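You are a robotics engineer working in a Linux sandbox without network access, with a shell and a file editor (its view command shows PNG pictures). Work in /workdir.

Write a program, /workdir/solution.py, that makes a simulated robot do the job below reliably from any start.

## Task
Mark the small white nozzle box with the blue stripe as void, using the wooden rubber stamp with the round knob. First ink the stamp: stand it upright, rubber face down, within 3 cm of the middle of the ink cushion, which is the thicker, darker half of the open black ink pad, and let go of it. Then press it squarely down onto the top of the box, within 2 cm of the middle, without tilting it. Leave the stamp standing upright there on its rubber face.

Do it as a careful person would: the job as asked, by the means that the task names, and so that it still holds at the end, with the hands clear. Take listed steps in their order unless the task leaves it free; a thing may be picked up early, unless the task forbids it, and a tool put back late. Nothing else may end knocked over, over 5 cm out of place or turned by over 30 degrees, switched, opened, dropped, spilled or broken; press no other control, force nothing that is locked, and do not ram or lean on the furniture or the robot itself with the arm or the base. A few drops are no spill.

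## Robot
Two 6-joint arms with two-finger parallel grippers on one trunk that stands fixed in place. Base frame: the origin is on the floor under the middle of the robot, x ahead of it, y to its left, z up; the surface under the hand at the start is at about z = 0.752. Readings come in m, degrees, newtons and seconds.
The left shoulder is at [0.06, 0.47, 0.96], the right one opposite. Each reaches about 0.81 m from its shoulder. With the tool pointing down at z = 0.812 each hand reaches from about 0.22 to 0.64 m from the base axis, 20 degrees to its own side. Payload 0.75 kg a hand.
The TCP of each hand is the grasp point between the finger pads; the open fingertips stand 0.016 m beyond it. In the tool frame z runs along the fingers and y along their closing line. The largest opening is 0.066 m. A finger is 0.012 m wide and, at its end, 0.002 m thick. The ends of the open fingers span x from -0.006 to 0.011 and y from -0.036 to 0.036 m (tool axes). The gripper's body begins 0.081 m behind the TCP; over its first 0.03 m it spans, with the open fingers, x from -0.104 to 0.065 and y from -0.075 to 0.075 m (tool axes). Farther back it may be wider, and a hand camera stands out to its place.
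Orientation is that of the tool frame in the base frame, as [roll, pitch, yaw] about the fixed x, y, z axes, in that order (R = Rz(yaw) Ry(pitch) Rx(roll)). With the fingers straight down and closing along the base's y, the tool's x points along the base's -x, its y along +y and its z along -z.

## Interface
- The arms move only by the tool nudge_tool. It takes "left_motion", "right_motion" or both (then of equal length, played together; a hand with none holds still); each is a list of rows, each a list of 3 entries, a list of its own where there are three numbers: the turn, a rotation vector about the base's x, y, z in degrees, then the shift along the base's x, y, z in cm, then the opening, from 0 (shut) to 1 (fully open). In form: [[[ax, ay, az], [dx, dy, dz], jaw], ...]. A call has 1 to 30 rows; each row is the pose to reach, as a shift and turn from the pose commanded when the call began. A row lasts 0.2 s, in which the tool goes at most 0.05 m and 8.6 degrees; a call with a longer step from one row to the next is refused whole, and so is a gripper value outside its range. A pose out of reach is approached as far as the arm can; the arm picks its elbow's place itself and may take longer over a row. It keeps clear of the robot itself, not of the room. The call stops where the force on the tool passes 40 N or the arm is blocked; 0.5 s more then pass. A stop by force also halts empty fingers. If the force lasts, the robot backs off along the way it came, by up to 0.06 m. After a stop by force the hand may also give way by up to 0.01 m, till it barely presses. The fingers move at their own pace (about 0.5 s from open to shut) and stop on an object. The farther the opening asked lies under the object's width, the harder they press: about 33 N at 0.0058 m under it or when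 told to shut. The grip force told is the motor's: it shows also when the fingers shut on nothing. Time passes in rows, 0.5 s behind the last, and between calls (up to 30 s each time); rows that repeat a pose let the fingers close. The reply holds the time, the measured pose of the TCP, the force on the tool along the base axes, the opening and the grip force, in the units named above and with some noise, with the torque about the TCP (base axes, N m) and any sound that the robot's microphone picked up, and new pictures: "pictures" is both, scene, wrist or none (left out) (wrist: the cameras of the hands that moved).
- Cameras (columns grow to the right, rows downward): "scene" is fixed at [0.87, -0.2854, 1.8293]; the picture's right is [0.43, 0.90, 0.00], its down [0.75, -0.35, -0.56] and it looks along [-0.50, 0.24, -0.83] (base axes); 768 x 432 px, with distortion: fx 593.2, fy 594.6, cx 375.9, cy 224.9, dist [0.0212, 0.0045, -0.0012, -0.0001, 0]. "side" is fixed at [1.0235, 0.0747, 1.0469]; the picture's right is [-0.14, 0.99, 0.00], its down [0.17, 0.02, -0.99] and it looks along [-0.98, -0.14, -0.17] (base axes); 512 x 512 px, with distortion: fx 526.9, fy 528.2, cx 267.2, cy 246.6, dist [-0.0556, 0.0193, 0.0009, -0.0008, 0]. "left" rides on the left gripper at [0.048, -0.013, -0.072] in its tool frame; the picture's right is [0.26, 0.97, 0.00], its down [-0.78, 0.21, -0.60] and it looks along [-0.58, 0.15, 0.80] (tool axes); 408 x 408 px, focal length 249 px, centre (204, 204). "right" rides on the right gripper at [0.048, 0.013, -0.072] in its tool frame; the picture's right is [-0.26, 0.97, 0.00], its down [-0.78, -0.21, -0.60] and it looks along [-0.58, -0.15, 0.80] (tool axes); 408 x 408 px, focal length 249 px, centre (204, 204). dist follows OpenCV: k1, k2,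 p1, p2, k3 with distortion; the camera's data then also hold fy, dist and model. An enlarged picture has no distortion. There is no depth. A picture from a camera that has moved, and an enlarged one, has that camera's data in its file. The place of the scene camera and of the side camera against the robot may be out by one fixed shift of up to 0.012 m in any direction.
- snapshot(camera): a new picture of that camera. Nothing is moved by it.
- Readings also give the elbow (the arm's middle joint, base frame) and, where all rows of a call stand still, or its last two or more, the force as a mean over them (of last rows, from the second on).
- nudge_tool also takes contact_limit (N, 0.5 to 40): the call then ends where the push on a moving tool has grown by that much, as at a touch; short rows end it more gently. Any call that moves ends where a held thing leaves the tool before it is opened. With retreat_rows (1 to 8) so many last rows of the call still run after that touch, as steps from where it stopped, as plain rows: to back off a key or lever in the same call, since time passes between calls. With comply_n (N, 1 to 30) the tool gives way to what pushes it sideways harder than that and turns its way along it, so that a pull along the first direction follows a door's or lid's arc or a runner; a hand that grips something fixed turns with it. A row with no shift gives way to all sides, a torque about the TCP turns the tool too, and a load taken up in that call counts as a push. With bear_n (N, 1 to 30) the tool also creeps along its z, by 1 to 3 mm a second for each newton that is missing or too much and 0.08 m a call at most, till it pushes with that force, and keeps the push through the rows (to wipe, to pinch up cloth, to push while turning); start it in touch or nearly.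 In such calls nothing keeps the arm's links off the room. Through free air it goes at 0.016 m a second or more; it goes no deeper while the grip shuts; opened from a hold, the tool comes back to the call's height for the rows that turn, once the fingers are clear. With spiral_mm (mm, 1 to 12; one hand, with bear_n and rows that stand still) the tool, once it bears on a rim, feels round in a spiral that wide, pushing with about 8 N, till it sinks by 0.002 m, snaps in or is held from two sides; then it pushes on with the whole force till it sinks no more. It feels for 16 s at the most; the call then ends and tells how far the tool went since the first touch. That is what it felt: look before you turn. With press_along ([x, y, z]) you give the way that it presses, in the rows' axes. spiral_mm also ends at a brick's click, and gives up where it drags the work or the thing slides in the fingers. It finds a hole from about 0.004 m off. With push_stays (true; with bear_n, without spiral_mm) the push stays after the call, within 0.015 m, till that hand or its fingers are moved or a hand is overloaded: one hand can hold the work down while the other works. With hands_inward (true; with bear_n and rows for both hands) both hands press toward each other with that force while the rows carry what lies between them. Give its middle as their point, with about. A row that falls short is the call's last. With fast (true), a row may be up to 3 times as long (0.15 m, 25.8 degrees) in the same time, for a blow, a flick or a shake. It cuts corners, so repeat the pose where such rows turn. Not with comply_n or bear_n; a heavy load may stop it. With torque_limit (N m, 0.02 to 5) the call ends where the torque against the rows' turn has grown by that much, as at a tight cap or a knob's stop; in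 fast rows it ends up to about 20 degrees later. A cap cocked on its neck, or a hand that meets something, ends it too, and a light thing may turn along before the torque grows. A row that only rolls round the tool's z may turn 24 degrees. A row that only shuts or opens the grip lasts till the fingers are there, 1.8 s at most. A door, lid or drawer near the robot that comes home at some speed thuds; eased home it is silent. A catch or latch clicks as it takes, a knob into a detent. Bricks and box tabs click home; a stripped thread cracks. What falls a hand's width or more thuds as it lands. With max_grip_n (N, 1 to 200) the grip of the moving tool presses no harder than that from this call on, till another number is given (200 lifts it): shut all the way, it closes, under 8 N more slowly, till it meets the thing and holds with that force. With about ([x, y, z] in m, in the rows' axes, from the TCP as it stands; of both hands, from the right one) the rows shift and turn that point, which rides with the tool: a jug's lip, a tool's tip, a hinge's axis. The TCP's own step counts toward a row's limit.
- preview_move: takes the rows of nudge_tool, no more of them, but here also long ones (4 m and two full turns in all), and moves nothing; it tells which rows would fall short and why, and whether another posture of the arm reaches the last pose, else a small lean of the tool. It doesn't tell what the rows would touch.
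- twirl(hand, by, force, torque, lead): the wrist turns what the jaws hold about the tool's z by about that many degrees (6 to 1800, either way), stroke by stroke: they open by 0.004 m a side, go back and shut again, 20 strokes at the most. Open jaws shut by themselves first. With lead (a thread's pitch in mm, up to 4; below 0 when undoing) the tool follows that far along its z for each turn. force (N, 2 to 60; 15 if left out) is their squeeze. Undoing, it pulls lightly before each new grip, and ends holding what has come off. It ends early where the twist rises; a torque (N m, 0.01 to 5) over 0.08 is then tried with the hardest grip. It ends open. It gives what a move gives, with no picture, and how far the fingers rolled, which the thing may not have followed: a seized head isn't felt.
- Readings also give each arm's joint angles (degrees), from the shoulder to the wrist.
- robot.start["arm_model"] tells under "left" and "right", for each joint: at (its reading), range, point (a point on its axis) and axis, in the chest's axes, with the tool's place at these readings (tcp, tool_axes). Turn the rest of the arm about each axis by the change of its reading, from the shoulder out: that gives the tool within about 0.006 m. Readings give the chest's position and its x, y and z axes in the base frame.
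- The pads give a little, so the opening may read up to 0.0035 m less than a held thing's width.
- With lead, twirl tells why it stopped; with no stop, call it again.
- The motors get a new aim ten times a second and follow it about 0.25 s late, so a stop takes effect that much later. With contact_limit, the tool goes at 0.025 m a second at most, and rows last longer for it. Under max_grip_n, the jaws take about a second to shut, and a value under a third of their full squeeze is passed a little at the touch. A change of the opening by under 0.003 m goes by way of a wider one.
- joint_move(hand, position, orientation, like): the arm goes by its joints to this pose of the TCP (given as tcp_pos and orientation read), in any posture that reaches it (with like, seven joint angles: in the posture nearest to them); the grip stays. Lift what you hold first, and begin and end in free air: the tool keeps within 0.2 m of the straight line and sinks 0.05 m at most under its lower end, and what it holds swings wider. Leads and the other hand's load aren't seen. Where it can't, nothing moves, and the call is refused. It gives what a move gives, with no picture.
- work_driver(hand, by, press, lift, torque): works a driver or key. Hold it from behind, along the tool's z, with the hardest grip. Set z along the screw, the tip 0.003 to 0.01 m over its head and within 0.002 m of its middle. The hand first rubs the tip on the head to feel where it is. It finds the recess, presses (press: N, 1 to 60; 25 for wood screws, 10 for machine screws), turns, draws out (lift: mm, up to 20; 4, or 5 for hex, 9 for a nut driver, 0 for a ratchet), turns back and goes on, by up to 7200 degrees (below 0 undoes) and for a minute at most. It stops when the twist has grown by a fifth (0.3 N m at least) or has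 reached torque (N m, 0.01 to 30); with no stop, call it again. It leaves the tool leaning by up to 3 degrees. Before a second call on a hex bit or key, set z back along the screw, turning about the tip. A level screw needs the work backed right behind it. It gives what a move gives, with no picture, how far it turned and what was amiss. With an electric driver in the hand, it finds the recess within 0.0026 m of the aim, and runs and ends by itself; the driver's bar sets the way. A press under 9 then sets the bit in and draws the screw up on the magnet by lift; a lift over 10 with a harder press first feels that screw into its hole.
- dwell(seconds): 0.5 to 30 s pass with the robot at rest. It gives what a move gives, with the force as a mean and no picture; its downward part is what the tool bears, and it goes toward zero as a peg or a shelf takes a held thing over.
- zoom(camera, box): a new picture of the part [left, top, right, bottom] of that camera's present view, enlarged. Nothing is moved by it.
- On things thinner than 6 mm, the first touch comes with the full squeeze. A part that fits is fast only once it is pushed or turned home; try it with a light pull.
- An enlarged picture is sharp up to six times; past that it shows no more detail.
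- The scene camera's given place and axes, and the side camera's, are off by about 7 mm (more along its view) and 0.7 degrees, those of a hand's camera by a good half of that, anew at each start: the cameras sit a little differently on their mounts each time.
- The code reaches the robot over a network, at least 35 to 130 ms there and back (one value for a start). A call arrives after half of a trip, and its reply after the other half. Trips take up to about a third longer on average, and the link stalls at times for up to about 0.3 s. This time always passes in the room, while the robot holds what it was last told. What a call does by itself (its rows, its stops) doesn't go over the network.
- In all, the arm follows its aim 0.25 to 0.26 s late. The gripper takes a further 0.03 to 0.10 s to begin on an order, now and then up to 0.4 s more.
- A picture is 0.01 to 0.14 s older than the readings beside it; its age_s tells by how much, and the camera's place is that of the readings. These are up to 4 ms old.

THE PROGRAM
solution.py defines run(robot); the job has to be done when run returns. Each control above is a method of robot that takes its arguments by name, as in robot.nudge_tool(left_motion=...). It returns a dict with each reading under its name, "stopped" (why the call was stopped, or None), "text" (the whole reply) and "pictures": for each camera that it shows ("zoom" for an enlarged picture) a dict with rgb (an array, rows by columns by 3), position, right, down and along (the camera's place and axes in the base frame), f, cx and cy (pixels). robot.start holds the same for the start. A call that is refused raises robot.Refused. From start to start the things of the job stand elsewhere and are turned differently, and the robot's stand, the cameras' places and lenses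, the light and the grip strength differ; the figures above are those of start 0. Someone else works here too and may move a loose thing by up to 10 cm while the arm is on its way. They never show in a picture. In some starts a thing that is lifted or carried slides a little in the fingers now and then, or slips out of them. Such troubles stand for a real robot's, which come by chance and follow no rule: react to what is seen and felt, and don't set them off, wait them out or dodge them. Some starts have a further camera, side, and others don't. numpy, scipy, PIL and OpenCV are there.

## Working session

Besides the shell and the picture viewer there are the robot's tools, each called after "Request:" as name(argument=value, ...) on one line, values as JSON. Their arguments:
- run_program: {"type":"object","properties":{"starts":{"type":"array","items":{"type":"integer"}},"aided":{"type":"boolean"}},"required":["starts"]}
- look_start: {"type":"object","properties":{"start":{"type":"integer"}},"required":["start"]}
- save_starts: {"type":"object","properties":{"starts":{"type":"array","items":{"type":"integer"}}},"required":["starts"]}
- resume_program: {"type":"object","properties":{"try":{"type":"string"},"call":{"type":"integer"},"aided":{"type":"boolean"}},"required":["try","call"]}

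Start 0 reads:
time_s: 0.0
left_tcp_pos: [0.2657, 0.1173, 1.0843]
left_orientation: [179.4, -0.3, 179.9]
left_ft_force: [0.4, 1.0, -0.2]
left_moment: [-0.04, 0.0, 0.0]
left_gripper_width: 0.066
left_finger_force: 0.0
left_joint angles: [59.7, 10.4, 0.0, 71.9, 0.0, 98.3, 59.6]
left_elbow: [0.1151, 0.3723, 1.2431]
right_tcp_pos: [0.3225, -0.1455, 1.0569]
right_orientation: [-179.5, -0.5, -179.9]
right_ft_force: [0.1, 0.1, 0.2]
right_moment: [-0.07, 0.02, 0.06]
right_gripper_width: 0.0659
right_finger_force: 0.1
right_joint angles: [51.0, 12.0, 0.0, 75.1, 0.1, 93.7, 50.9]
right_elbow: [0.136, -0.377, 1.242]
chest position: [0.0001, -0.0001, 0.9599]
chest axes: [[1.0, -0.0002, 0.0], [0.0002, 1.0, 0.0], [0.0, 0.0, 1.0]]
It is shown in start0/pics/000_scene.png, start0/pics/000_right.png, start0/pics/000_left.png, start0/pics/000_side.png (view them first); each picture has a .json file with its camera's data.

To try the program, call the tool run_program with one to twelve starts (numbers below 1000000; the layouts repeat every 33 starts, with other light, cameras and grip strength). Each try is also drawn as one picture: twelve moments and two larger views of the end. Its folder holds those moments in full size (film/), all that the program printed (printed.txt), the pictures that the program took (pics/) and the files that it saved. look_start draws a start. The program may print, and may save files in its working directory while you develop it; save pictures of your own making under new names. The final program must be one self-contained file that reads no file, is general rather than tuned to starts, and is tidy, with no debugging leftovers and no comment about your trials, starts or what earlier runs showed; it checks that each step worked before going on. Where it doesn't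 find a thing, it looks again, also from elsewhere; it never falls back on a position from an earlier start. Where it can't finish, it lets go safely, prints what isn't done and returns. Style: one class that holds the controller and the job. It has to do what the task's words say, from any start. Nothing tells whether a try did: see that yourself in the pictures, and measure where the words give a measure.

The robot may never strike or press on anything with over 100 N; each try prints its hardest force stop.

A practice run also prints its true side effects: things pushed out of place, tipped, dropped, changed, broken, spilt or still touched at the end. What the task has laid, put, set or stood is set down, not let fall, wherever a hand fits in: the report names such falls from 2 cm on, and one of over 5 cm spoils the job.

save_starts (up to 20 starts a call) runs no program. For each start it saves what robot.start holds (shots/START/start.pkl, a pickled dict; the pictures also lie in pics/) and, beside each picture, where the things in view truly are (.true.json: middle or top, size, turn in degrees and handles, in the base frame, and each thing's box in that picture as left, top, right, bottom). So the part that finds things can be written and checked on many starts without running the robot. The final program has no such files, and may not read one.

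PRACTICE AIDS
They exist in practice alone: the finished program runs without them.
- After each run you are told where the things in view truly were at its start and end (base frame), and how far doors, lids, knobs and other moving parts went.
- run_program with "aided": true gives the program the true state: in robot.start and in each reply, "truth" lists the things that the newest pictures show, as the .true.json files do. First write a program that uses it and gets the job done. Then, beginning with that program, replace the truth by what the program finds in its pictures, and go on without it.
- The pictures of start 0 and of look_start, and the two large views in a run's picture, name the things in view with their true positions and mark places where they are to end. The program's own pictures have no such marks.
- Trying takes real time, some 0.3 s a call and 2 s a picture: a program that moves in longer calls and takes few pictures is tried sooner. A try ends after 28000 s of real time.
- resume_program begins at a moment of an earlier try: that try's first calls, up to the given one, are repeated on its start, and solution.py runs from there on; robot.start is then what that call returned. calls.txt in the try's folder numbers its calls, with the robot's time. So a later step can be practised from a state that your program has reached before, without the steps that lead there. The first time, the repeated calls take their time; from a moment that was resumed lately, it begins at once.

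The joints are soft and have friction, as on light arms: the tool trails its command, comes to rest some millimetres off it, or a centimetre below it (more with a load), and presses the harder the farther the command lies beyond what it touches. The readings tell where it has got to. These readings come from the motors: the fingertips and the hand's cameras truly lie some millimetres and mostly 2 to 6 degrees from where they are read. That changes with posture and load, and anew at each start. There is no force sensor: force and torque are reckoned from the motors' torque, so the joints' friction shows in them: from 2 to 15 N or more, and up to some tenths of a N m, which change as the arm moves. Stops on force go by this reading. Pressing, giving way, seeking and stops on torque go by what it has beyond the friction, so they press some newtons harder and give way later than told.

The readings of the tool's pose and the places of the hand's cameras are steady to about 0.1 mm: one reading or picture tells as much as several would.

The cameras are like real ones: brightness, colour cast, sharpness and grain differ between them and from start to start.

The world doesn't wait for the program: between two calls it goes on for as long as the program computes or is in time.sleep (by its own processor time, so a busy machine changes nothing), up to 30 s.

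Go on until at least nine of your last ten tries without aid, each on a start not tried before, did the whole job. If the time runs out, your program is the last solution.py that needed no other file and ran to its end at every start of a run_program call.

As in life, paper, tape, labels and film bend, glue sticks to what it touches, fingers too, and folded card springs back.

```bash
cd /workdir; ls -laR . | head -50; cat start0/pics/*.json; nproc; free -g; python3 -c "import sys, cv2, numpy, scipy; print(sys.version, cv2.__version__, numpy.__version__, scipy.__version__)"; pip list 2>/dev/null
```

```text
.:
total 16
drwxr-xr-x  4 agent agent 4096 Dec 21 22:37 .
drwxr-xr-x 22 root  root  4096 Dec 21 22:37 ..
drwxr-xr-x  2 agent agent 4096 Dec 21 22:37 pics
drwxr-xr-x  3 agent agent 4096 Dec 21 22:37 start0

./pics:
total 8
drwxr-xr-x 2 agent agent 4096 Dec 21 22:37 .
drwxr-xr-x 4 agent agent 4096 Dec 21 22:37 ..

./start0:
total 12
drwxr-xr-x 3 agent agent 4096 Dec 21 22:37 .
drwxr-xr-x 4 agent agent 4096 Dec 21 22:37 ..
drwxr-xr-x 2 agent agent 4096 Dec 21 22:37 pics

./start0/pics:
total 1192
drwxr-xr-x 2 agent agent   4096 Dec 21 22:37 .
drwxr-xr-x 3 agent agent   4096 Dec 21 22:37 ..
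-rw-r--r-- 1 agent agent    195 Jan  1  1970 000_left.json
-rw-r--r-- 1 agent agent 242319 Jan  1  1970 000_left.png
-rw-r--r-- 1 agent agent    199 Jan  1  1970 000_right.json
-rw-r--r-- 1 agent agent 221100 Jan  1  1970 000_right.png
-rw-r--r-- 1 agent agent    275 Jan  1  1970 000_scene.json
-rw-r--r-- 1 agent agent 424272 Jan  1  1970 000_scene.png
-rw-r--r-- 1 agent agent    275 Jan  1  1970 000_side.json
-rw-r--r-- 1 agent agent 299345 Jan  1  1970 000_side.png
{"position": [0.2181, 0.104, 1.1573], "right": [-0.254, 0.9671, 0.0104], "down": [0.7795, 0.1984, 0.5941], "along": [0.5726, 0.159, -0.8043], "f": 248.9, "cx": 204.0, "cy": 204.0, "age_s": 0.026}{"position": [0.2745, -0.132, 1.1293], "right": [0.255, 0.9668, -0.0117], "down": [0.7819, -0.1991, 0.5908], "along": [0.5689, -0.1598, -0.8067], "f": 248.9, "cx": 204.0, "cy": 204.0, "age_s": 0.032}{"position": [0.87, -0.2854, 1.8293], "right": [0.4261, 0.9047, 0.0], "down": [0.7519, -0.3541, -0.5561], "along": [-0.5031, 0.2369, -0.8311], "f": 593.2, "cx": 375.9, "cy": 224.9, "fy": 594.6, "dist": [0.0212, 0.0045, -0.0012, -0.0001, 0], "model": "radial", "age_s": 0.102}{"position": [1.0235, 0.0747, 1.0469], "right": [-0.1421, 0.9898, 0.0], "down": [0.1694, 0.0243, -0.9852], "along": [-0.9752, -0.14, -0.1711], "f": 526.9, "cx": 267.2, "cy": 246.6, "fy": 528.2, "dist": [-0.0556, 0.0193, 0.0009, -0.0008, 0], "model": "radial", "age_s": 0.075}2
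               total        used        free      shared  buff/cache   available
Mem:               3           0           3           0           0           3
Swap:              0           0           0
3.13.15 (main, Aug  5 2026, 12:25:43) [GCC 15.3.0] 4.12.0 2.3.5 1.16.1
```

View /workdir/start0/pics/000_scene.png

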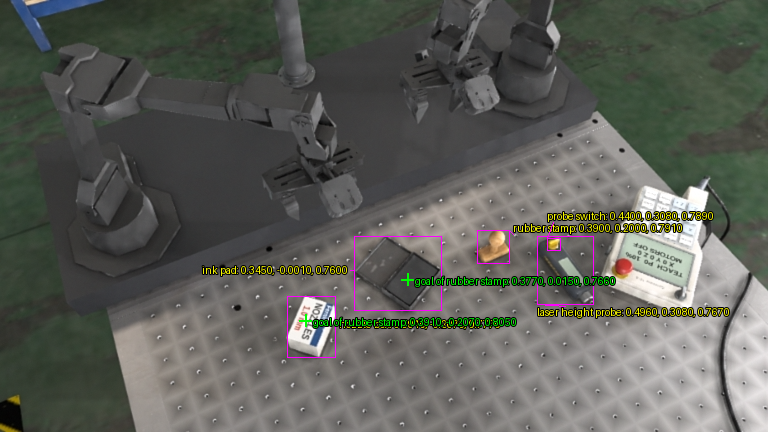

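View /workdir/start0/pics/000_right.png

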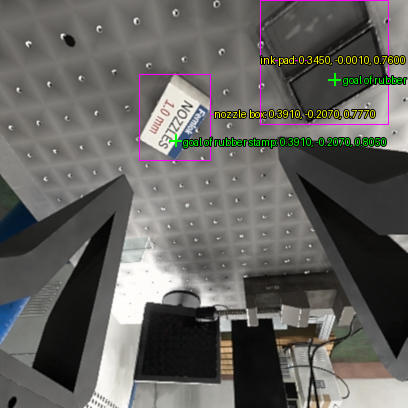

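View /workdir/start0/pics/000_left.png

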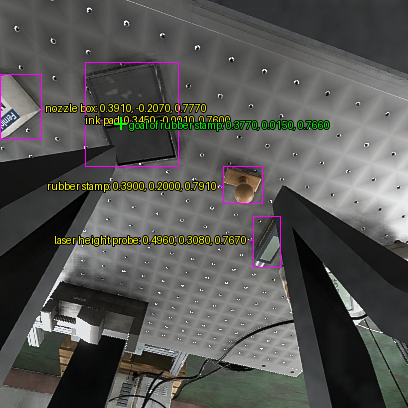

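View /workdir/start0/pics/000_side.png

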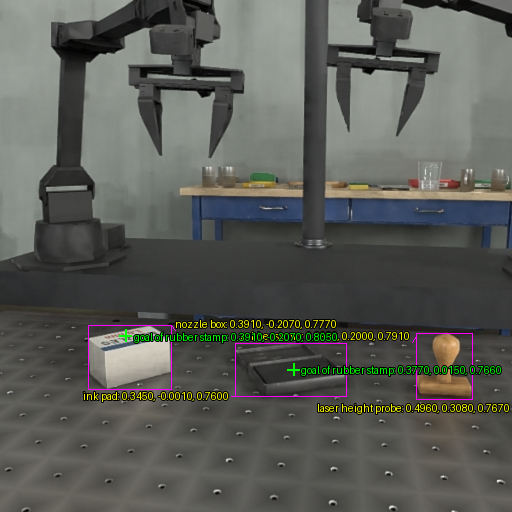

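Request:
save_starts(starts=[0,1,2,3,4,5,6,7,8,9,10,11,12,13,14,15,16,17,18,19])

```text
shots/0: start.pkl, pics/000_scene.true.json, pics/000_right.true.json, pics/000_left.true.json, pics/000_side.true.json
shots/1: start.pkl, pics/000_scene.true.json, pics/000_right.true.json, pics/000_left.true.json, pics/000_side.true.json
shots/2: start.pkl, pics/000_scene.true.json, pics/000_right.true.json, pics/000_left.true.json, pics/000_side.true.json
shots/3: start.pkl, pics/000_scene.true.json, pics/000_right.true.json, pics/000_left.true.json, pics/000_side.true.json
shots/4: start.pkl, pics/000_scene.true.json, pics/000_right.true.json, pics/000_left.true.json, pics/000_side.true.json
shots/5: start.pkl, pics/000_scene.true.json, pics/000_right.true.json, pics/000_left.true.json, pics/000_side.true.json
shots/6: start.pkl, pics/000_scene.true.json, pics/000_right.true.json, pics/000_left.true.json, pics/000_side.true.json
shots/7: start.pkl, pics/000_scene.true.json, pics/000_right.true.json, pics/000_left.true.json, pics/000_side.true.json
shots/8: start.pkl, pics/000_scene.true.json, pics/000_right.true.json, pics/000_left.true.json, pics/000_side.true.json
shots/9: start.pkl, pics/000_scene.true.json, pics/000_right.true.json, pics/000_left.true.json, pics/000_side.true.json
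shots/10: start.pkl, pics/000_scene.true.json, pics/000_right.true.json, pics/000_left.true.json, pics/000_side.true.json
shots/11: start.pkl, pics/000_scene.true.json, pics/000_right.true.json, pics/000_left.true.json, pics/000_side.true.json
shots/12: start.pkl, pics/000_scene.true.json, pics/000_right.true.json, pics/000_left.true.json, pics/000_side.true.json
shots/13: start.pkl, pics/000_scene.true.json, pics/000_right.true.json, pics/000_left.true.json, pics/000_side.true.json
shots/14: start.pkl, pics/000_scene.true.json, pics/000_right.true.json, pics/000_left.true.json, pics/000_side.true.json
shots/15: start.pkl, pics/000_scene.true.json, pics/000_right.true.json, pics/000_left.true.json, pics/000_side.true.json
shots/16: start.pkl, pics/000_scene.true.json, pics/000_right.true.json, pics/000_left.true.json, pics/000_side.true.json
shots/17: start.pkl, pics/000_scene.true.json, pics/000_right.true.json, pics/000_left.true.json, pics/000_side.true.json
shots/18: start.pkl, pics/000_scene.true.json, pics/000_right.true.json, pics/000_left.true.json, pics/000_side.true.json
shots/19: start.pkl, pics/000_scene.true.json, pics/000_right.true.json, pics/000_left.true.json, pics/000_side.true.json
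```

```bash
cd /workdir; cat shots/0/pics/000_scene.true.json; echo; ls shots/0/pics; python3 -c "
import pickle
s=pickle.load(open('shots/0/start.pkl','rb'))
for k,v in s.items():
    if k=='pictures':
        for c,p in v.items(): print(c,{a:(b if a!='rgb' else b.shape) for a,b in p.items()})
    else: print(k,repr(v))
"
python3 -c "
import json,pickle
for i in range(20):
    t=json.load(open(f'shots/{i}/pics/000_scene.true.json'))
    s=pickle.load(open(f'shots/{i}/start.pkl','rb'))
    print(i,list(s['pictures']), s['pictures']['scene']['position'], s['left_tcp_pos'],s['right_tcp_pos'],s['chest position'])
    print('   ',t)
" | cut -c1-1500 | head -20
```

```text
{"time_s": 0.0, "things": [{"name": "rubber stamp", "centre": [0.39, 0.2, 0.791], "size": [0.062, 0.032, 0.078], "yaw": -90.0, "tilt": 0, "foot_top_z": [0.752, 0.83], "handles": [[0.39, 0.2, 0.813]], "box": [477, 230, 509, 263]}, {"name": "ink pad", "top": [0.377, 0.015, 0.766], "size": [0.096, 0.058], "yaw": 117.0}, {"name": "nozzle box", "centre": [0.391, -0.207, 0.777], "size": [0.09, 0.06, 0.05], "yaw": -44.0, "tilt": 0, "foot_top_z": [0.752, 0.802], "box": [287, 296, 335, 357]}, {"name": "ink pad", "centre": [0.345, -0.001, 0.76], "size": [0.11, 0.144, 0.016], "yaw": 117.0, "tilt": 0, "foot_top_z": [0.752, 0.768], "box": [354, 236, 441, 310]}, {"name": "probe switch", "centre": [0.44, 0.308, 0.789], "handles": [[0.44, 0.308, 0.795]], "moves": "turns", "axis": [0.0, 0.0, -1.0], "pivot": [0.44, 0.308, 0.782], "now": -0.0, "shut_open": [0.0, 60.0], "box": [547, 238, 560, 250]}, {"name": "laser height probe", "centre": [0.496, 0.308, 0.767], "size": [0.151, 0.04, 0.03], "yaw": 0.0, "tilt": 0, "foot_top_z": [0.752, 0.782], "box": [537, 236, 593, 304]}]}
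000_left.json
000_left.png
000_left.true.json
000_right.json
000_right.png
000_right.true.json
000_scene.json
000_scene.png
000_scene.true.json
000_side.json
000_side.png
000_side.true.json
stopped None
text 'time_s: 0.0\nleft_tcp_pos: [0.2657, 0.1173, 1.0843]\nleft_orientation: [179.4, -0.3, 179.9]\nleft_ft_force: [0.4, 1.0, -0.2]\nleft_moment: [-0.04, 0.0, 0.0]\nleft_gripper_width: 0.066\nleft_finger_force: 0.0\nleft_joint angles: [59.7, 10.4, 0.0, 71.9, 0.0, 98.3, 59.6]\nleft_elbow: [0.1151, 0.3723, 1.2431]\nright_tcp_pos: [0.3225, -0.1455, 1.0569]\nright_orientation: [-179.5, -0.5, -179.9]\nright_ft_force: [0.1, 0.1, 0.2]\nright_moment: [-0.07, 0.02, 0.06]\nright_gripper_width: 0.0659\nright_finger_force: 0.1\nright_joint angles: [51.0, 12.0, 0.0, 75.1, 0.1, 93.7, 50.9]\nright_elbow: [0.136, -0.377, 1.242]\nchest position: [0.0001, -0.0001, 0.9599]\nchest axes: [[1.0, -0.0002, 0.0], [0.0002, 1.0, 0.0], [0.0, 0.0, 1.0]]'
time_s 0.0
left_tcp_pos [0.2657, 0.1173, 1.0843]
left_orientation [179.4, -0.3, 179.9]
left_ft_force [0.4, 1.0, -0.2]
left_moment [-0.04, 0.0, 0.0]
left_gripper_width 0.066
left_finger_force 0.0
left_joint angles [59.7, 10.4, 0.0, 71.9, 0.0, 98.3, 59.6]
left_elbow [0.1151, 0.3723, 1.2431]
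right_tcp_pos [0.3225, -0.1455, 1.0569]
right_orientation [-179.5, -0.5, -179.9]
right_ft_force [0.1, 0.1, 0.2]
right_moment [-0.07, 0.02, 0.06]
right_gripper_width 0.0659
right_finger_force 0.1
right_joint angles [51.0, 12.0, 0.0, 75.1, 0.1, 93.7, 50.9]
right_elbow [0.136, -0.377, 1.242]
chest position [0.0001, -0.0001, 0.9599]
chest axes [[1.0, -0.0002, 0.0], [0.0002, 1.0, 0.0], [0.0, 0.0, 1.0]]
scene {'position': array([ 0.87  , -0.2854,  1.8293]), 'right': array([0.4261, 0.9047, 0.    ]), 'down': array([ 0.7519, -0.3541, -0.5561]), 'along': array([-0.5031,  0.2369, -0.8311]), 'f': 593.2, 'cx': 375.9, 'cy': 224.9, 'fy': 594.6, 'dist': array([ 0.0212,  0.0045, -0.0012, -0.0001,  0.    ]), 'model': 'radial', 'age_s': 0.102, 'rgb': (432, 768, 3)}
right {'position': array([ 0.2745, -0.132 ,  1.1293]), 'right': array([ 0.255 ,  0.9668, -0.0117]), 'down': array([ 0.7819, -0.1991,  0.5908]), 'along': array([ 0.5689, -0.1598, -0.8067]), 'f': 248.9, 'cx': 204.0, 'cy': 204.0, 'age_s': 0.032, 'rgb': (408, 408, 3)}
left {'position': array([0.2181, 0.104 , 1.1573]), 'right': array([-0.254 ,  0.9671,  0.0104]), 'down': array([0.7795, 0.1984, 0.5941]), 'along': array([ 0.5726,  0.159 , -0.8043]), 'f': 248.9, 'cx': 204.0, 'cy': 204.0, 'age_s': 0.026, 'rgb': (408, 408, 3)}
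side {'position': array([1.0235, 0.0747, 1.0469]), 'right': array([-0.1421,  0.9898,  0.    ]), 'down': array([ 0.1694,  0.0243, -0.9852]), 'along': array([-0.9752, -0.14  , -0.1711]), 'f': 526.9, 'cx': 267.2, 'cy': 246.6, 'fy': 528.2, 'dist': array([-0.0556,  0.0193,  0.0009, -0.0008,  0.    ]), 'model': 'radial', 'age_s': 0.075, 'rgb': (512, 512, 3)}
arm_model {'left': {'at': [59.74, 10.45, 0.01, 71.94, 0.0, 98.26, 59.62], 'range': [[-175.0, 175.0], [-104.0, 70.0], [0.0, 0.0], [2.0, 178.0], [-175.0, 175.0], [-105.0, 126.0], [-175.0, 175.0]], 'point': [[0.06, 0.47, -0.048], [0.06, 0.47, 0.0], [0.06, 0.47, 0.0], [0.1169, 0.3724, 0.2842], [0.2168, 0.2012, 0.3107], [0.2668, 0.1156, 0.3239], [0.2662, 0.1166, 0.2192]], 'axis': [[0.0, 0.0, -1.0], [0.8638, 0.5039, 0.0], [0.0, 0.0, 0.0], [0.8638, 0.5039, 0.0], [-0.4994, 0.8562, -0.1324], [0.8638, 0.5039, -0.0001], [0.0057, -0.0097, 0.9999]], 'slides': [False, False, False, False, False, False, False], 'tcp': [0.2657, 0.1175, 0.1242], 'tool_axes': [[-1.0, 0.0013, 0.005], [0.0013, 1.0, 0.0097], [-0.005, 0.0097, -0.9999]]}, 'right': {'at': [51.0, 11.97, 0.0, 75.1, 0.11, 93.68, 50.88], 'range': [[-175.0, 175.0], [-104.0, 70.0], [0.0, 0.0], [2.0, 178.0], [-175.0, 175.0], [-105.0, 126.0], [-175.0, 175.0]], 'point': [[0.06, -0.47, -0.0481], [0.06, -0.47, 0.0], [0.06, -0.47, 0.0], [0.1358, -0.3764, 0.2811], [0.2615, -0.2212, 0.2914], [0.3244, -0.1435, 0.2965], [0.3233, -0.1445, 0.1918]], 'axis': [[0.0, 0.0, 1.0], [-0.7772, 0.6293, 0.0], [0.0, 0.0, 0.0], [-0.7772, 0.6293, 0.0], [0.6285, 0.7761, 0.0512], [-0.7772, 0.6292, 0.0019], [-0.0097, -0.0089, -0.9999]], 'slides': [False, False, False, False, False, False, False], 'tcp': [0.3225, -0.1453, 0.0968], 'tool_axes': [[-1.0, -0.0013, 0.009], [-0.0014, 1.0, -0.0089], [-0.0089, -0.0089, -0.9999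]]}}
0 ['scene', 'right', 'left', 'side'] [ 0.87   -0.2854  1.8293] [0.2657, 0.1173, 1.0843] [0.3225, -0.1455, 1.0569] [0.0001, -0.0001, 0.9599]
    {'time_s': 0.0, 'things': [{'name': 'rubber stamp', 'centre': [0.39, 0.2, 0.791], 'size': [0.062, 0.032, 0.078], 'yaw': -90.0, 'tilt': 0, 'foot_top_z': [0.752, 0.83], 'handles': [[0.39, 0.2, 0.813]], 'box': [477, 230, 509, 263]}, {'name': 'ink pad', 'top': [0.377, 0.015, 0.766], 'size': [0.096, 0.058], 'yaw': 117.0}, {'name': 'nozzle box', 'centre': [0.391, -0.207, 0.777], 'size': [0.09, 0.06, 0.05], 'yaw': -44.0, 'tilt': 0, 'foot_top_z': [0.752, 0.802], 'box': [287, 296, 335, 357]}, {'name': 'ink pad', 'centre': [0.345, -0.001, 0.76], 'size': [0.11, 0.144, 0.016], 'yaw': 117.0, 'tilt': 0, 'foot_top_z': [0.752, 0.768], 'box': [354, 236, 441, 310]}, {'name': 'probe switch', 'centre': [0.44, 0.308, 0.789], 'handles': [[0.44, 0.308, 0.795]], 'moves': 'turns', 'axis': [0.0, 0.0, -1.0], 'pivot': [0.44, 0.308, 0.782], 'now': -0.0, 'shut_open': [0.0, 60.0], 'box': [547, 238, 560, 250]}, {'name': 'laser height probe', 'centre': [0.496, 0.308, 0.767], 'size': [0.151, 0.04, 0.03], 'yaw': 0.0, 'tilt': 0, 'foot_top_z': [0.752, 0.782], 'box': [537, 236, 593, 304]}]}
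1 ['scene', 'right', 'left', 'side'] [ 0.7241 -0.3571  1.515 ] [0.2889, -0.019, 0.9583] [0.3026, -0.3428, 1.0744] [-0.0, -0.0001, 0.9601]
    {'time_s': 0.0, 'things': [{'name': 'rubber stamp', 'centre': [0.214, -0.033, 0.791], 'size': [0.062, 0.032, 0.078], 'yaw': -90.0, 'tilt': 0, 'foot_top_z': [0.752, 0.83], 'handles': [[0.214, -0.033, 0.813]], 'box': [411, 202, 444, 239]}, {'name': 'ink pad', 'top': [0.425, -0.206, 0.766], 'size': [0.096, 0.058], 'yaw': -3.0}, {'name': 'nozzle box', 'centre': [0.417, -0.338, 0.777], 'size': [0.09, 0.06, 0.05], 'yaw': -162.0, 'tilt': 0, 'foot_top_z': [0.752, 0.802], 'box': [280, 333, 347, 411]}, {'name': 'probe switch', 'centre': [0.363, 0.17, 0.789], 'handles': [[0.363, 0.17, 0.795]], 'moves': 'turns', 'axis': [0.0, 0.0, -1.0], 'pivot': [0.363, 0.17, 0.782], 'now': -0.0, 'shut_open': [0.0, 60.0], 'box': [553, 236, 567, 249]}, {'name': 'laser height probe', 'centre': [0.418, 0.17, 0.767], 'size': [0.151, 0.04, 0.03], 'yaw': 0.0, 'tilt': 0, 'foot_top_z': [0.752, 0.782], 'box': [542, 236, 607, 308]}, {'name': 'ink pad', 'centre': [0.427, -0.17, 0.76], 'size': [0.11, 0.144, 0.016], 'yaw': -3.0, 'tilt': 0, 'foot_top_z': [0.752, 0.768], 'box': [361, 304, 464, 389]}, {'name': 'pendant stop button', 'centre': [0.56, 0.321, 0.836], 'handles': [[0.56, 0.321, 0.84]], 'moves': 'slides', 'axis': [0.0, 0.0, -1.0], 'now': 0.0, 'shut_open': [0.0, 0.006], 'box': [710, 276, 734, 295]}, {'name': 'pendant enabling button', 'centre': [0.505, 0.345, 0.796], 'handles': [[0.502, 0.343, 0.796]], 'moves': 'slides', 'axis': [0.79, 0.62, 0.0], 'now': -0.0, 'shut_open': [0.0, 0.003], 'box': [688, 262, 
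2 ['scene', 'right', 'left', 'side'] [ 0.8788 -0.4993  1.7643] [0.3536, -0.0091, 0.9584] [0.3325, -0.366, 1.0473] [-0.0, 0.0, 0.9597]
    {'time_s': 0.0, 'things': [{'name': 'rubber stamp', 'centre': [0.342, -0.037, 0.791], 'size': [0.062, 0.032, 0.078], 'yaw': -90.0, 'tilt': 0, 'foot_top_z': [0.752, 0.83], 'handles': [[0.342, -0.037, 0.813]], 'box': [431, 242, 465, 278]}, {'name': 'ink pad', 'top': [0.484, -0.118, 0.766], 'size': [0.096, 0.058], 'yaw': -110.0}, {'name': 'nozzle box', 'centre': [0.295, -0.247, 0.777], 'size': [0.09, 0.06, 0.05], 'yaw': 95.0, 'tilt': 0, 'foot_top_z': [0.752, 0.802], 'box': [316, 258, 372, 314]}, {'name': 'probe switch', 'centre': [0.44, 0.181, 0.789], 'handles': [[0.44, 0.181, 0.795]], 'moves': 'turns', 'axis': [0.0, 0.0, -1.0], 'pivot': [0.44, 0.181, 0.782], 'now': -0.0, 'shut_open': [0.0, 60.0], 'box': [562, 244, 574, 256]}, {'name': 'ink pad', 'centre': [0.518, -0.13, 0.76], 'size': [0.11, 0.144, 0.016], 'yaw': -110.0, 'tilt': 0, 'foot_top_z': [0.752, 0.768], 'box': [420, 316, 497, 401]}, {'name': 'laser height probe', 'centre': [0.495, 0.181, 0.767], 'size': [0.151, 0.04, 0.03], 'yaw': 0.0, 'tilt': 0, 'foot_top_z': [0.752, 0.782], 'box': [551, 243, 615, 309]}, {'name': 'clear spatter guard', 'centre': [0.667, -0.4, 0.787], 'size': [0.13, 0.038, 0.07], 'yaw': -90.0, 'tilt': 0, 'foot_top_z': [0.752, 0.822]}]}
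3 ['scene', 'right', 'left', 'side'] [ 0.9578 -0.1881  1.3134] [0.3519, 0.0366, 0.9884] [0.4084, -0.3799, 0.9933] [0.0001, -0.0, 0.9599]
    {'time_s': 0.0, 'things': [{'name': 'rubber stamp', 'centre': [0.347, 0.126, 0.791], 'size': [0.062, 0.032, 0.078], 'yaw': -90.0, 'tilt': 0, 'foot_top_z': [0.752, 0.83], 'handles': [[0.347, 0.126, 0.813]], 'box': [523, 264, 570, 313]}, {'name': 'ink pad', 'top': [0.466, -0.166, 0.766], 'size': [0.096, 0.058], 'yaw': -36.0}, {'name': 'nozzle box', 'centre': [0.294, -0.246, 0.777], 'size': [0.09, 0.06, 0.05], 'yaw': 6.0, 'tilt': 0, 'foot_top_z': [0.752, 0.802], 'box': [277, 251, 323, 318]}, {'name': 'probe switch', 'centre': [0.39, 0.22, 0.789], 'handles': [[0.39, 0.22, 0.795]], 'moves': 'turns', 'axis': [0.0, 0.0, -1.0], 'pivot': [0.39, 0.22, 0.782], 'now': -0.0, 'shut_open': [0.0, 60.0], 'box': [615, 296, 635, 312]}, {'name': 'laser height probe', 'centre': [0.445, 0.22, 0.767], 'size': [0.151, 0.04, 0.03], 'yaw': 0.0, 'tilt': 0, 'foot_top_z': [0.752, 0.782], 'box': [601, 300, 678, 392]}, {'name': 'ink pad', 'centre': [0.487, -0.137, 0.76], 'size': [0.11, 0.144, 0.016], 'yaw': -36.0, 'tilt': 0, 'foot_top_z': [0.752, 0.768], 'box': [310, 335, 451, 447]}, {'name': 'clear spatter guard', 'centre': [0.717, -0.4, 0.787], 'size': [0.13, 0.038, 0.07], 'yaw': -90.0, 'tilt': 0, 'foot_top_z': [0.752, 0.822]}, {'name': 'pendant stop button', 'centre': [0.61, 0.371, 0.836], 'handles': [[0.61, 0.371, 0.84]], 'moves': 'slides', 'axis': [0.0, 0.0, -1.0], 'now': 0.0, 'shut_open': [0.0, 0.006]}]}
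4 ['scene', 'right', 'left', 'side'] [-0.1679 -0.4632  1.4503] [0.3451, 0.0819, 1.0317] [0.4102, -0.3035, 1.0274] [-0.0, 0.0, 0.96]
    {'time_s': 0.0, 'things': [{'name': 'rubber stamp', 'centre': [0.313, 0.189, 0.791], 'size': [0.062, 0.032, 0.078], 'yaw': -90.0, 'tilt': 0, 'foot_top_z': [0.752, 0.83], 'handles': [[0.313, 0.189, 0.813]], 'box': [290, 198, 324, 244]}, {'name': 'ink pad', 'top': [0.53, -0.071, 0.766], 'size': [0.096, 0.058], 'yaw': 52.0}, {'name': 'nozzle box', 'centre': [0.411, -0.289, 0.777], 'size': [0.09, 0.06, 0.05], 'yaw': -75.0, 'tilt': 0, 'foot_top_z': [0.752, 0.802], 'box': [535, 304, 617, 379]}, {'name': 'probe switch', 'centre': [0.39, 0.22, 0.789], 'handles': [[0.39, 0.22, 0.795]], 'moves': 'turns', 'axis': [0.0, 0.0, -1.0], 'pivot': [0.39, 0.22, 0.782], 'now': -0.0, 'shut_open': [0.0, 60.0], 'box': [321, 183, 332, 198]}, {'name': 'laser height probe', 'centre': [0.446, 0.22, 0.767], 'size': [0.151, 0.04, 0.03], 'yaw': 0.0, 'tilt': 0, 'foot_top_z': [0.752, 0.782], 'box': [313, 167, 379, 214]}, {'name': 'ink pad', 'centre': [0.502, -0.048, 0.76], 'size': [0.11, 0.144, 0.016], 'yaw': 52.0, 'tilt': 0, 'foot_top_z': [0.752, 0.768], 'box': [431, 215, 527, 269]}, {'name': 'clear spatter guard', 'centre': [0.767, -0.4, 0.787], 'size': [0.13, 0.038, 0.07], 'yaw': -90.0, 'tilt': 0, 'foot_top_z': [0.752, 0.822]}]}
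5 ['scene', 'right', 'left', 'side'] [ 0.8203 -0.033   1.4311] [0.312, 0.1675, 1.0902] [0.3346, -0.1157, 1.0452] [-0.0001, -0.0001, 0.96]
    {'time_s': 0.0, 'things': [{'name': 'rubber stamp', 'centre': [0.308, 0.283, 0.791], 'size': [0.062, 0.032, 0.078], 'yaw': -90.0, 'tilt': 0, 'foot_top_z': [0.752, 0.83], 'handles': [[0.308, 0.283, 0.813]], 'box': [511, 259, 559, 308]}, {'name': 'ink pad', 'top': [0.284, 0.011, 0.766], 'size': [0.096, 0.058], 'yaw': -115.0}, {'name': 'nozzle box', 'centre': [0.372, -0.15, 0.777], 'size': [0.09, 0.06, 0.05], 'yaw': 18.0, 'tilt': 0, 'foot_top_z': [0.752, 0.802], 'box': [193, 319, 265, 413]}, {'name': 'ink pad', 'centre': [0.317, -0.004, 0.76], 'size': [0.11, 0.144, 0.016], 'yaw': -115.0, 'tilt': 0, 'foot_top_z': [0.752, 0.768], 'box': [282, 275, 390, 379]}, {'name': 'probe switch', 'centre': [0.386, 0.42, 0.789], 'handles': [[0.386, 0.42, 0.795]], 'moves': 'turns', 'axis': [0.0, 0.0, -1.0], 'pivot': [0.386, 0.42, 0.782], 'now': -0.0, 'shut_open': [0.0, 60.0], 'box': [646, 306, 667, 323]}, {'name': 'laser height probe', 'centre': [0.442, 0.42, 0.767], 'size': [0.151, 0.04, 0.03], 'yaw': 0.0, 'tilt': 0, 'foot_top_z': [0.752, 0.782], 'box': [629, 305, 713, 414]}]}
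6 ['scene', 'right', 'left', 'side'] [1.0419 0.485  1.386 ] [0.399, 0.5934, 0.9332] [0.3605, -0.4442, 1.0097] [0.0001, 0.0001, 0.9599]
    {'time_s': 0.0, 'things': [{'name': 'rubber stamp', 'centre': [0.515, -0.063, 0.791], 'size': [0.062, 0.032, 0.078], 'yaw': -90.0, 'tilt': 0, 'foot_top_z': [0.752, 0.83], 'handles': [[0.515, -0.063, 0.813]], 'box': [177, 321, 221, 373]}, {'name': 'ink pad', 'top': [0.305, -0.098, 0.766], 'size': [0.096, 0.058], 'yaw': 178.0}, {'name': 'nozzle box', 'centre': [0.402, -0.353, 0.777], 'size': [0.09, 0.06, 0.05], 'yaw': -14.0, 'tilt': 0, 'foot_top_z': [0.752, 0.802], 'box': [77, 246, 146, 300]}, {'name': 'CLEAR key', 'centre': [0.486, 0.501, 0.812], 'handles': [[0.486, 0.501, 0.813]], 'moves': 'slides', 'axis': [0.0, 0.0, -1.0], 'now': -0.0, 'shut_open': [0.0, 0.002], 'box': [577, 429, 603, 449]}, {'name': 'HOME key', 'centre': [0.509, 0.519, 0.812], 'handles': [[0.509, 0.519, 0.813]], 'moves': 'slides', 'axis': [0.0, 0.0, -1.0], 'now': -0.0, 'shut_open': [0.0, 0.002], 'box': [593, 448, 608, 451]}, {'name': 'Z plus key', 'centre': [0.532, 0.537, 0.812], 'handles': [[0.532, 0.537, 0.813]], 'moves': 'slides', 'axis': [0.0, 0.0, -1.0], 'now': -0.0, 'shut_open': [0.0, 0.002]}, {'name': 'GAS key', 'centre': [0.503, 0.479, 0.812], 'handles': [[0.503, 0.479, 0.813]], 'moves': 'slides', 'axis': [0.0, 0.0, -1.0], 'now': -0.0, 'shut_open': [0.0, 0.002], 'box': [555, 433, 582, 451]}, {'name': 'DEL key', 'centre': [0.526, 0.497, 0.812], 'handles': [[0.526, 0.497, 0.813]], 'moves': 'slides', 'axis': [0.0, 0.0, -1.0], 'now': -0.0, 'shut_open': [0.0, 0.002]}, {'name': 'Z minus key', 'centre
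7 ['scene', 'right', 'left', 'side'] [1.1313 0.448  1.5142] [0.3635, 0.6703, 1.0332] [0.3782, -0.2889, 1.0514] [-0.0001, 0.0001, 0.96]
    {'time_s': 0.0, 'things': [{'name': 'rubber stamp', 'centre': [0.576, 0.029, 0.791], 'size': [0.062, 0.032, 0.078], 'yaw': -90.0, 'tilt': 0, 'foot_top_z': [0.752, 0.83], 'handles': [[0.576, 0.029, 0.813]], 'box': [220, 328, 260, 372]}, {'name': 'ink pad', 'top': [0.447, -0.022, 0.766], 'size': [0.096, 0.058], 'yaw': -168.0}, {'name': 'nozzle box', 'centre': [0.53, -0.267, 0.777], 'size': [0.09, 0.06, 0.05], 'yaw': -16.0, 'tilt': 0, 'foot_top_z': [0.752, 0.802], 'box': [78, 268, 146, 325]}, {'name': 'HOME key', 'centre': [0.459, 0.569, 0.812], 'handles': [[0.459, 0.569, 0.813]], 'moves': 'slides', 'axis': [0.0, 0.0, -1.0], 'now': -0.0, 'shut_open': [0.0, 0.002], 'box': [563, 361, 583, 376]}, {'name': 'CLEAR key', 'centre': [0.436, 0.551, 0.812], 'handles': [[0.436, 0.551, 0.813]], 'moves': 'slides', 'axis': [0.0, 0.0, -1.0], 'now': -0.0, 'shut_open': [0.0, 0.002], 'box': [552, 348, 572, 363]}, {'name': 'Z plus key', 'centre': [0.481, 0.587, 0.812], 'handles': [[0.481, 0.587, 0.813]], 'moves': 'slides', 'axis': [0.0, 0.0, -1.0], 'now': -0.0, 'shut_open': [0.0, 0.002], 'box': [574, 374, 595, 390]}, {'name': 'Z minus key', 'centre': [0.504, 0.605, 0.812], 'handles': [[0.504, 0.605, 0.813]], 'moves': 'slides', 'axis': [0.0, 0.0, -1.0], 'now': -0.0, 'shut_open': [0.0, 0.002], 'box': [586, 388, 607, 405]}, {'name': 'DEL key', 'centre': [0.476, 0.547, 0.812], 'handles': [[0.476, 0.547, 0.813]], 'moves': 'slides', 'axis': [0.0, 0.0, -1.0], 'now': -0.0, 'shut_open': [0.0, 0.002], '
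8 ['scene', 'right', 'left', 'side'] [ 0.6898 -0.2487  1.5264] [0.3467, 0.2347, 1.0858] [0.3468, -0.0703, 1.0009] [-0.0001, -0.0002, 0.9599]
    {'time_s': 0.0, 'things': [{'name': 'rubber stamp', 'centre': [0.302, 0.257, 0.791], 'size': [0.062, 0.032, 0.078], 'yaw': -90.0, 'tilt': 0, 'foot_top_z': [0.752, 0.83], 'handles': [[0.302, 0.257, 0.813]], 'box': [457, 178, 488, 215]}, {'name': 'ink pad', 'top': [0.35, 0.039, 0.766], 'size': [0.096, 0.058], 'yaw': -105.0}, {'name': 'nozzle box', 'centre': [0.461, -0.122, 0.777], 'size': [0.09, 0.06, 0.05], 'yaw': -157.0, 'tilt': 0, 'foot_top_z': [0.752, 0.802], 'box': [324, 328, 392, 399]}, {'name': 'ink pad', 'centre': [0.385, 0.029, 0.76], 'size': [0.11, 0.144, 0.016], 'yaw': -105.0, 'tilt': 0, 'foot_top_z': [0.752, 0.768], 'box': [366, 246, 449, 333]}, {'name': 'probe switch', 'centre': [0.44, 0.331, 0.789], 'handles': [[0.44, 0.331, 0.795]], 'moves': 'turns', 'axis': [0.0, 0.0, -1.0], 'pivot': [0.44, 0.331, 0.782], 'now': -0.0, 'shut_open': [0.0, 60.0], 'box': [545, 217, 558, 230]}, {'name': 'laser height probe', 'centre': [0.495, 0.331, 0.767], 'size': [0.151, 0.04, 0.03], 'yaw': 0.0, 'tilt': 0, 'foot_top_z': [0.752, 0.782], 'box': [534, 216, 606, 282]}, {'name': 'pendant stop button', 'centre': [0.56, 0.421, 0.836], 'handles': [[0.56, 0.421, 0.84]], 'moves': 'slides', 'axis': [0.0, 0.0, -1.0], 'now': 0.0, 'shut_open': [0.0, 0.006], 'box': [637, 221, 659, 239]}, {'name': 'pendant enabling button', 'centre': [0.505, 0.445, 0.796], 'handles': [[0.502, 0.443, 0.796]], 'moves': 'slides', 'axis': [0.79, 0.62, 0.0], 'now': -0.0, 'shut_open': [0.0, 0.003], 'box': [617, 211,
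9 ['scene', 'right', 'left', 'side'] [0.8989 0.108  1.4602] [0.3539, -0.006, 0.9579] [0.3412, -0.4198, 1.0498] [-0.0001, 0.0002, 0.9601]
    {'time_s': 0.0, 'things': [{'name': 'rubber stamp', 'centre': [0.351, 0.085, 0.791], 'size': [0.062, 0.032, 0.078], 'yaw': -90.0, 'tilt': 0, 'foot_top_z': [0.752, 0.83], 'handles': [[0.351, 0.085, 0.813]], 'box': [482, 326, 530, 379]}, {'name': 'ink pad', 'top': [0.447, -0.23, 0.766], 'size': [0.096, 0.058], 'yaw': -36.0}, {'name': 'nozzle box', 'centre': [0.443, -0.408, 0.777], 'size': [0.09, 0.06, 0.05], 'yaw': 155.0, 'tilt': 0, 'foot_top_z': [0.752, 0.802], 'box': [131, 266, 211, 339]}, {'name': 'probe switch', 'centre': [0.44, 0.148, 0.789], 'handles': [[0.44, 0.148, 0.795]], 'moves': 'turns', 'axis': [0.0, 0.0, -1.0], 'pivot': [0.44, 0.148, 0.782], 'now': -0.0, 'shut_open': [0.0, 60.0], 'box': [534, 409, 555, 429]}, {'name': 'laser height probe', 'centre': [0.496, 0.148, 0.767], 'size': [0.151, 0.04, 0.03], 'yaw': 0.0, 'tilt': 0, 'foot_top_z': [0.752, 0.782], 'box': [518, 406, 560, 451]}, {'name': 'ink pad', 'centre': [0.468, -0.2, 0.76], 'size': [0.11, 0.144, 0.016], 'yaw': -36.0, 'tilt': 0, 'foot_top_z': [0.752, 0.768], 'box': [231, 312, 346, 422]}, {'name': 'clear spatter guard', 'centre': [0.667, -0.35, 0.787], 'size': [0.13, 0.038, 0.07], 'yaw': -90.0, 'tilt': 0, 'foot_top_z': [0.752, 0.822], 'box': [50, 391, 155, 452]}]}Traceback (most recent call last):
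  File "<string>", line 7, in <module>
    print('   ',t)
    ~~~~~^^^^^^^^^
BrokenPipeError: [Errno 32] Broken pipe
```

```bash
cd /workdir; mkdir -p dev; cat > dev/common.py <<'E'
import json,pickle,glob,numpy as np,cv2,os
def load(i):
    s=pickle.load(open(f'/workdir/shots/{i}/start.pkl','rb'))
    T={}
    for f in glob.glob(f'/workdir/shots/{i}/pics/*.true.json'):
        for t in json.load(open(f))['things']:
            n=t['name']
            if n=='ink pad' and 'top' in t: n='cushion'
            T.setdefault(n,t)
    return s,T
def allshots():
    return sorted(int(os.path.basename(d)) for d in glob.glob('/workdir/shots/*'))
def sheet(ims,cols,path):
    h=max(i.shape[0] for i in ims); w=max(i.shape[1] for i in ims)
    rows=(len(ims)+cols-1)//cols
    S=np.zeros((rows*h,cols*w,3),np.uint8)
    for k,i in enumerate(ims):
        S[k//cols*h:k//cols*h+i.shape[0],k%cols*w:k%cols*w+i.shape[1]]=i
    cv2.imwrite(path,S[:,:,::-1])
E
cd dev; python3 -c "
from common import *
ims=[]
names=set()
for i in range(20):
    s,T=load(i)
    names|=set(T)
    f=lambda n:(T[n].get('centre',T[n].get('top')),T[n]['yaw']) if n in T else None
    print(i,'side' in s['pictures'],'st',f('rubber stamp'),'cu',f('cushion'),'bx',f('nozzle box'),T['rubber stamp']['size'],T['nozzle box']['size'], s['pictures']['scene']['rgb'].shape, round(s['pictures']['scene']['f']), s['pictures']['left']['f'])
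    im=cv2.resize(s['pictures']['scene']['rgb'],(512,288),interpolation=cv2.INTER_AREA)
    cv2.putText(im,str(i),(5,20),0,0.7,(255,255,0),2)
    ims.append(im)
sheet(ims[:12],3,'s1.png');sheet(ims[12:],3,'s2.png')
print(names)
"
```

```text
0 True st ([0.39, 0.2, 0.791], -90.0) cu ([0.377, 0.015, 0.766], 117.0) bx ([0.391, -0.207, 0.777], -44.0) [0.062, 0.032, 0.078] [0.09, 0.06, 0.05] (432, 768, 3) 593 248.9
1 True st ([0.214, -0.033, 0.791], -90.0) cu ([0.425, -0.206, 0.766], -3.0) bx ([0.417, -0.338, 0.777], -162.0) [0.062, 0.032, 0.078] [0.09, 0.06, 0.05] (432, 768, 3) 470 248.9
2 True st ([0.342, -0.037, 0.791], -90.0) cu ([0.484, -0.118, 0.766], -110.0) bx ([0.295, -0.247, 0.777], 95.0) [0.062, 0.032, 0.078] [0.09, 0.06, 0.05] (432, 768, 3) 593 248.9
3 True st ([0.347, 0.126, 0.791], -90.0) cu ([0.466, -0.166, 0.766], -36.0) bx ([0.294, -0.246, 0.777], 6.0) [0.062, 0.032, 0.078] [0.09, 0.06, 0.05] (432, 768, 3) 548 248.9
4 True st ([0.313, 0.189, 0.791], -90.0) cu ([0.53, -0.071, 0.766], 52.0) bx ([0.411, -0.289, 0.777], -75.0) [0.062, 0.032, 0.078] [0.09, 0.06, 0.05] (432, 768, 3) 593 248.9
5 True st ([0.308, 0.283, 0.791], -90.0) cu ([0.284, 0.011, 0.766], -115.0) bx ([0.372, -0.15, 0.777], 18.0) [0.062, 0.032, 0.078] [0.09, 0.06, 0.05] (432, 768, 3) 593 248.9
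6 True st ([0.515, -0.063, 0.791], -90.0) cu ([0.305, -0.098, 0.766], 178.0) bx ([0.402, -0.353, 0.777], -14.0) [0.062, 0.032, 0.078] [0.09, 0.06, 0.05] (432, 768, 3) 587 248.9
7 True st ([0.576, 0.029, 0.791], -90.0) cu ([0.447, -0.022, 0.766], -168.0) bx ([0.53, -0.267, 0.777], -16.0) [0.062, 0.032, 0.078] [0.09, 0.06, 0.05] (432, 768, 3) 559 248.9
8 True st ([0.302, 0.257, 0.791], -90.0) cu ([0.35, 0.039, 0.766], -105.0) bx ([0.461, -0.122, 0.777], -157.0) [0.062, 0.032, 0.078] [0.09, 0.06, 0.05] (432, 768, 3) 464 248.9
9 True st ([0.351, 0.085, 0.791], -90.0) cu ([0.447, -0.23, 0.766], -36.0) bx ([0.443, -0.408, 0.777], 155.0) [0.062, 0.032, 0.078] [0.09, 0.06, 0.05] (432, 768, 3) 593 248.9
10 True st ([0.536, -0.032, 0.791], -90.0) cu ([0.346, -0.24, 0.766], -76.0) bx ([0.269, -0.356, 0.777], 162.0) [0.062, 0.032, 0.078] [0.09, 0.06, 0.05] (432, 768, 3) 545 248.9
11 True st ([0.435, 0.083, 0.791], -90.0) cu ([0.353, -0.001, 0.766], 112.0) bx ([0.358, -0.207, 0.777], 114.0) [0.062, 0.032, 0.078] [0.09, 0.06, 0.05] (432, 768, 3) 593 248.9
12 True st ([0.301, 0.033, 0.791], -90.0) cu ([0.444, 0.099, 0.766], 169.0) bx ([0.397, -0.279, 0.777], -84.0) [0.062, 0.032, 0.078] [0.09, 0.06, 0.05] (432, 768, 3) 593 248.9
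13 True st ([0.27, 0.142, 0.791], -90.0) cu ([0.378, -0.079, 0.766], 110.0) bx ([0.21, -0.271, 0.777], -88.0) [0.062, 0.032, 0.078] [0.09, 0.06, 0.05] (432, 768, 3) 593 248.9
14 True st ([0.392, -0.02, 0.791], -90.0) cu ([0.283, -0.201, 0.766], -117.0) bx ([0.475, -0.378, 0.777], -112.0) [0.062, 0.032, 0.078] [0.09, 0.06, 0.05] (432, 768, 3) 593 248.9
15 True st ([0.466, 0.088, 0.791], -90.0) cu ([0.341, -0.116, 0.766], -47.0) bx ([0.335, -0.358, 0.777], 62.0) [0.062, 0.032, 0.078] [0.09, 0.06, 0.05] (432, 768, 3) 593 248.9
16 True st ([0.339, 0.198, 0.791], -90.0) cu ([0.499, -0.023, 0.766], -37.0) bx ([0.416, -0.146, 0.777], -169.0) [0.062, 0.032, 0.078] [0.09, 0.06, 0.05] (432, 768, 3) 575 248.9
17 True st ([0.496, 0.025, 0.791], -90.0) cu ([0.344, -0.214, 0.766], 27.0) bx ([0.448, -0.418, 0.777], 9.0) [0.062, 0.032, 0.078] [0.09, 0.06, 0.05] (432, 768, 3) 593 248.9
18 True st ([0.399, 0.079, 0.791], -90.0) cu ([0.615, -0.041, 0.766], 143.0) bx ([0.417, -0.201, 0.777], -149.0) [0.062, 0.032, 0.078] [0.09, 0.06, 0.05] (432, 768, 3) 569 248.9
19 True st ([0.282, 0.005, 0.791], -90.0) cu ([0.393, -0.122, 0.766], -88.0) bx ([0.252, -0.312, 0.777], -1.0) [0.062, 0.032, 0.078] [0.09, 0.06, 0.05] (432, 768, 3) 593 248.9
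{'Y minus key', 'rubber stamp', 'DEL key', 'pendant enabling button', 'clear spatter guard', 'SPEED key', 'X plus key', 'pendant stop button', 'GAS key', 'Z plus key', 'HOLD key', 'probe switch', 'RUN key', 'REC key', 'laser height probe', 'RESET key', 'cushion', 'CLEAR key', 'HOME key', 'monitor power button', 'ink pad', 'Z minus key', 'nozzle box', 'Y plus key', 'X minus key'}
```

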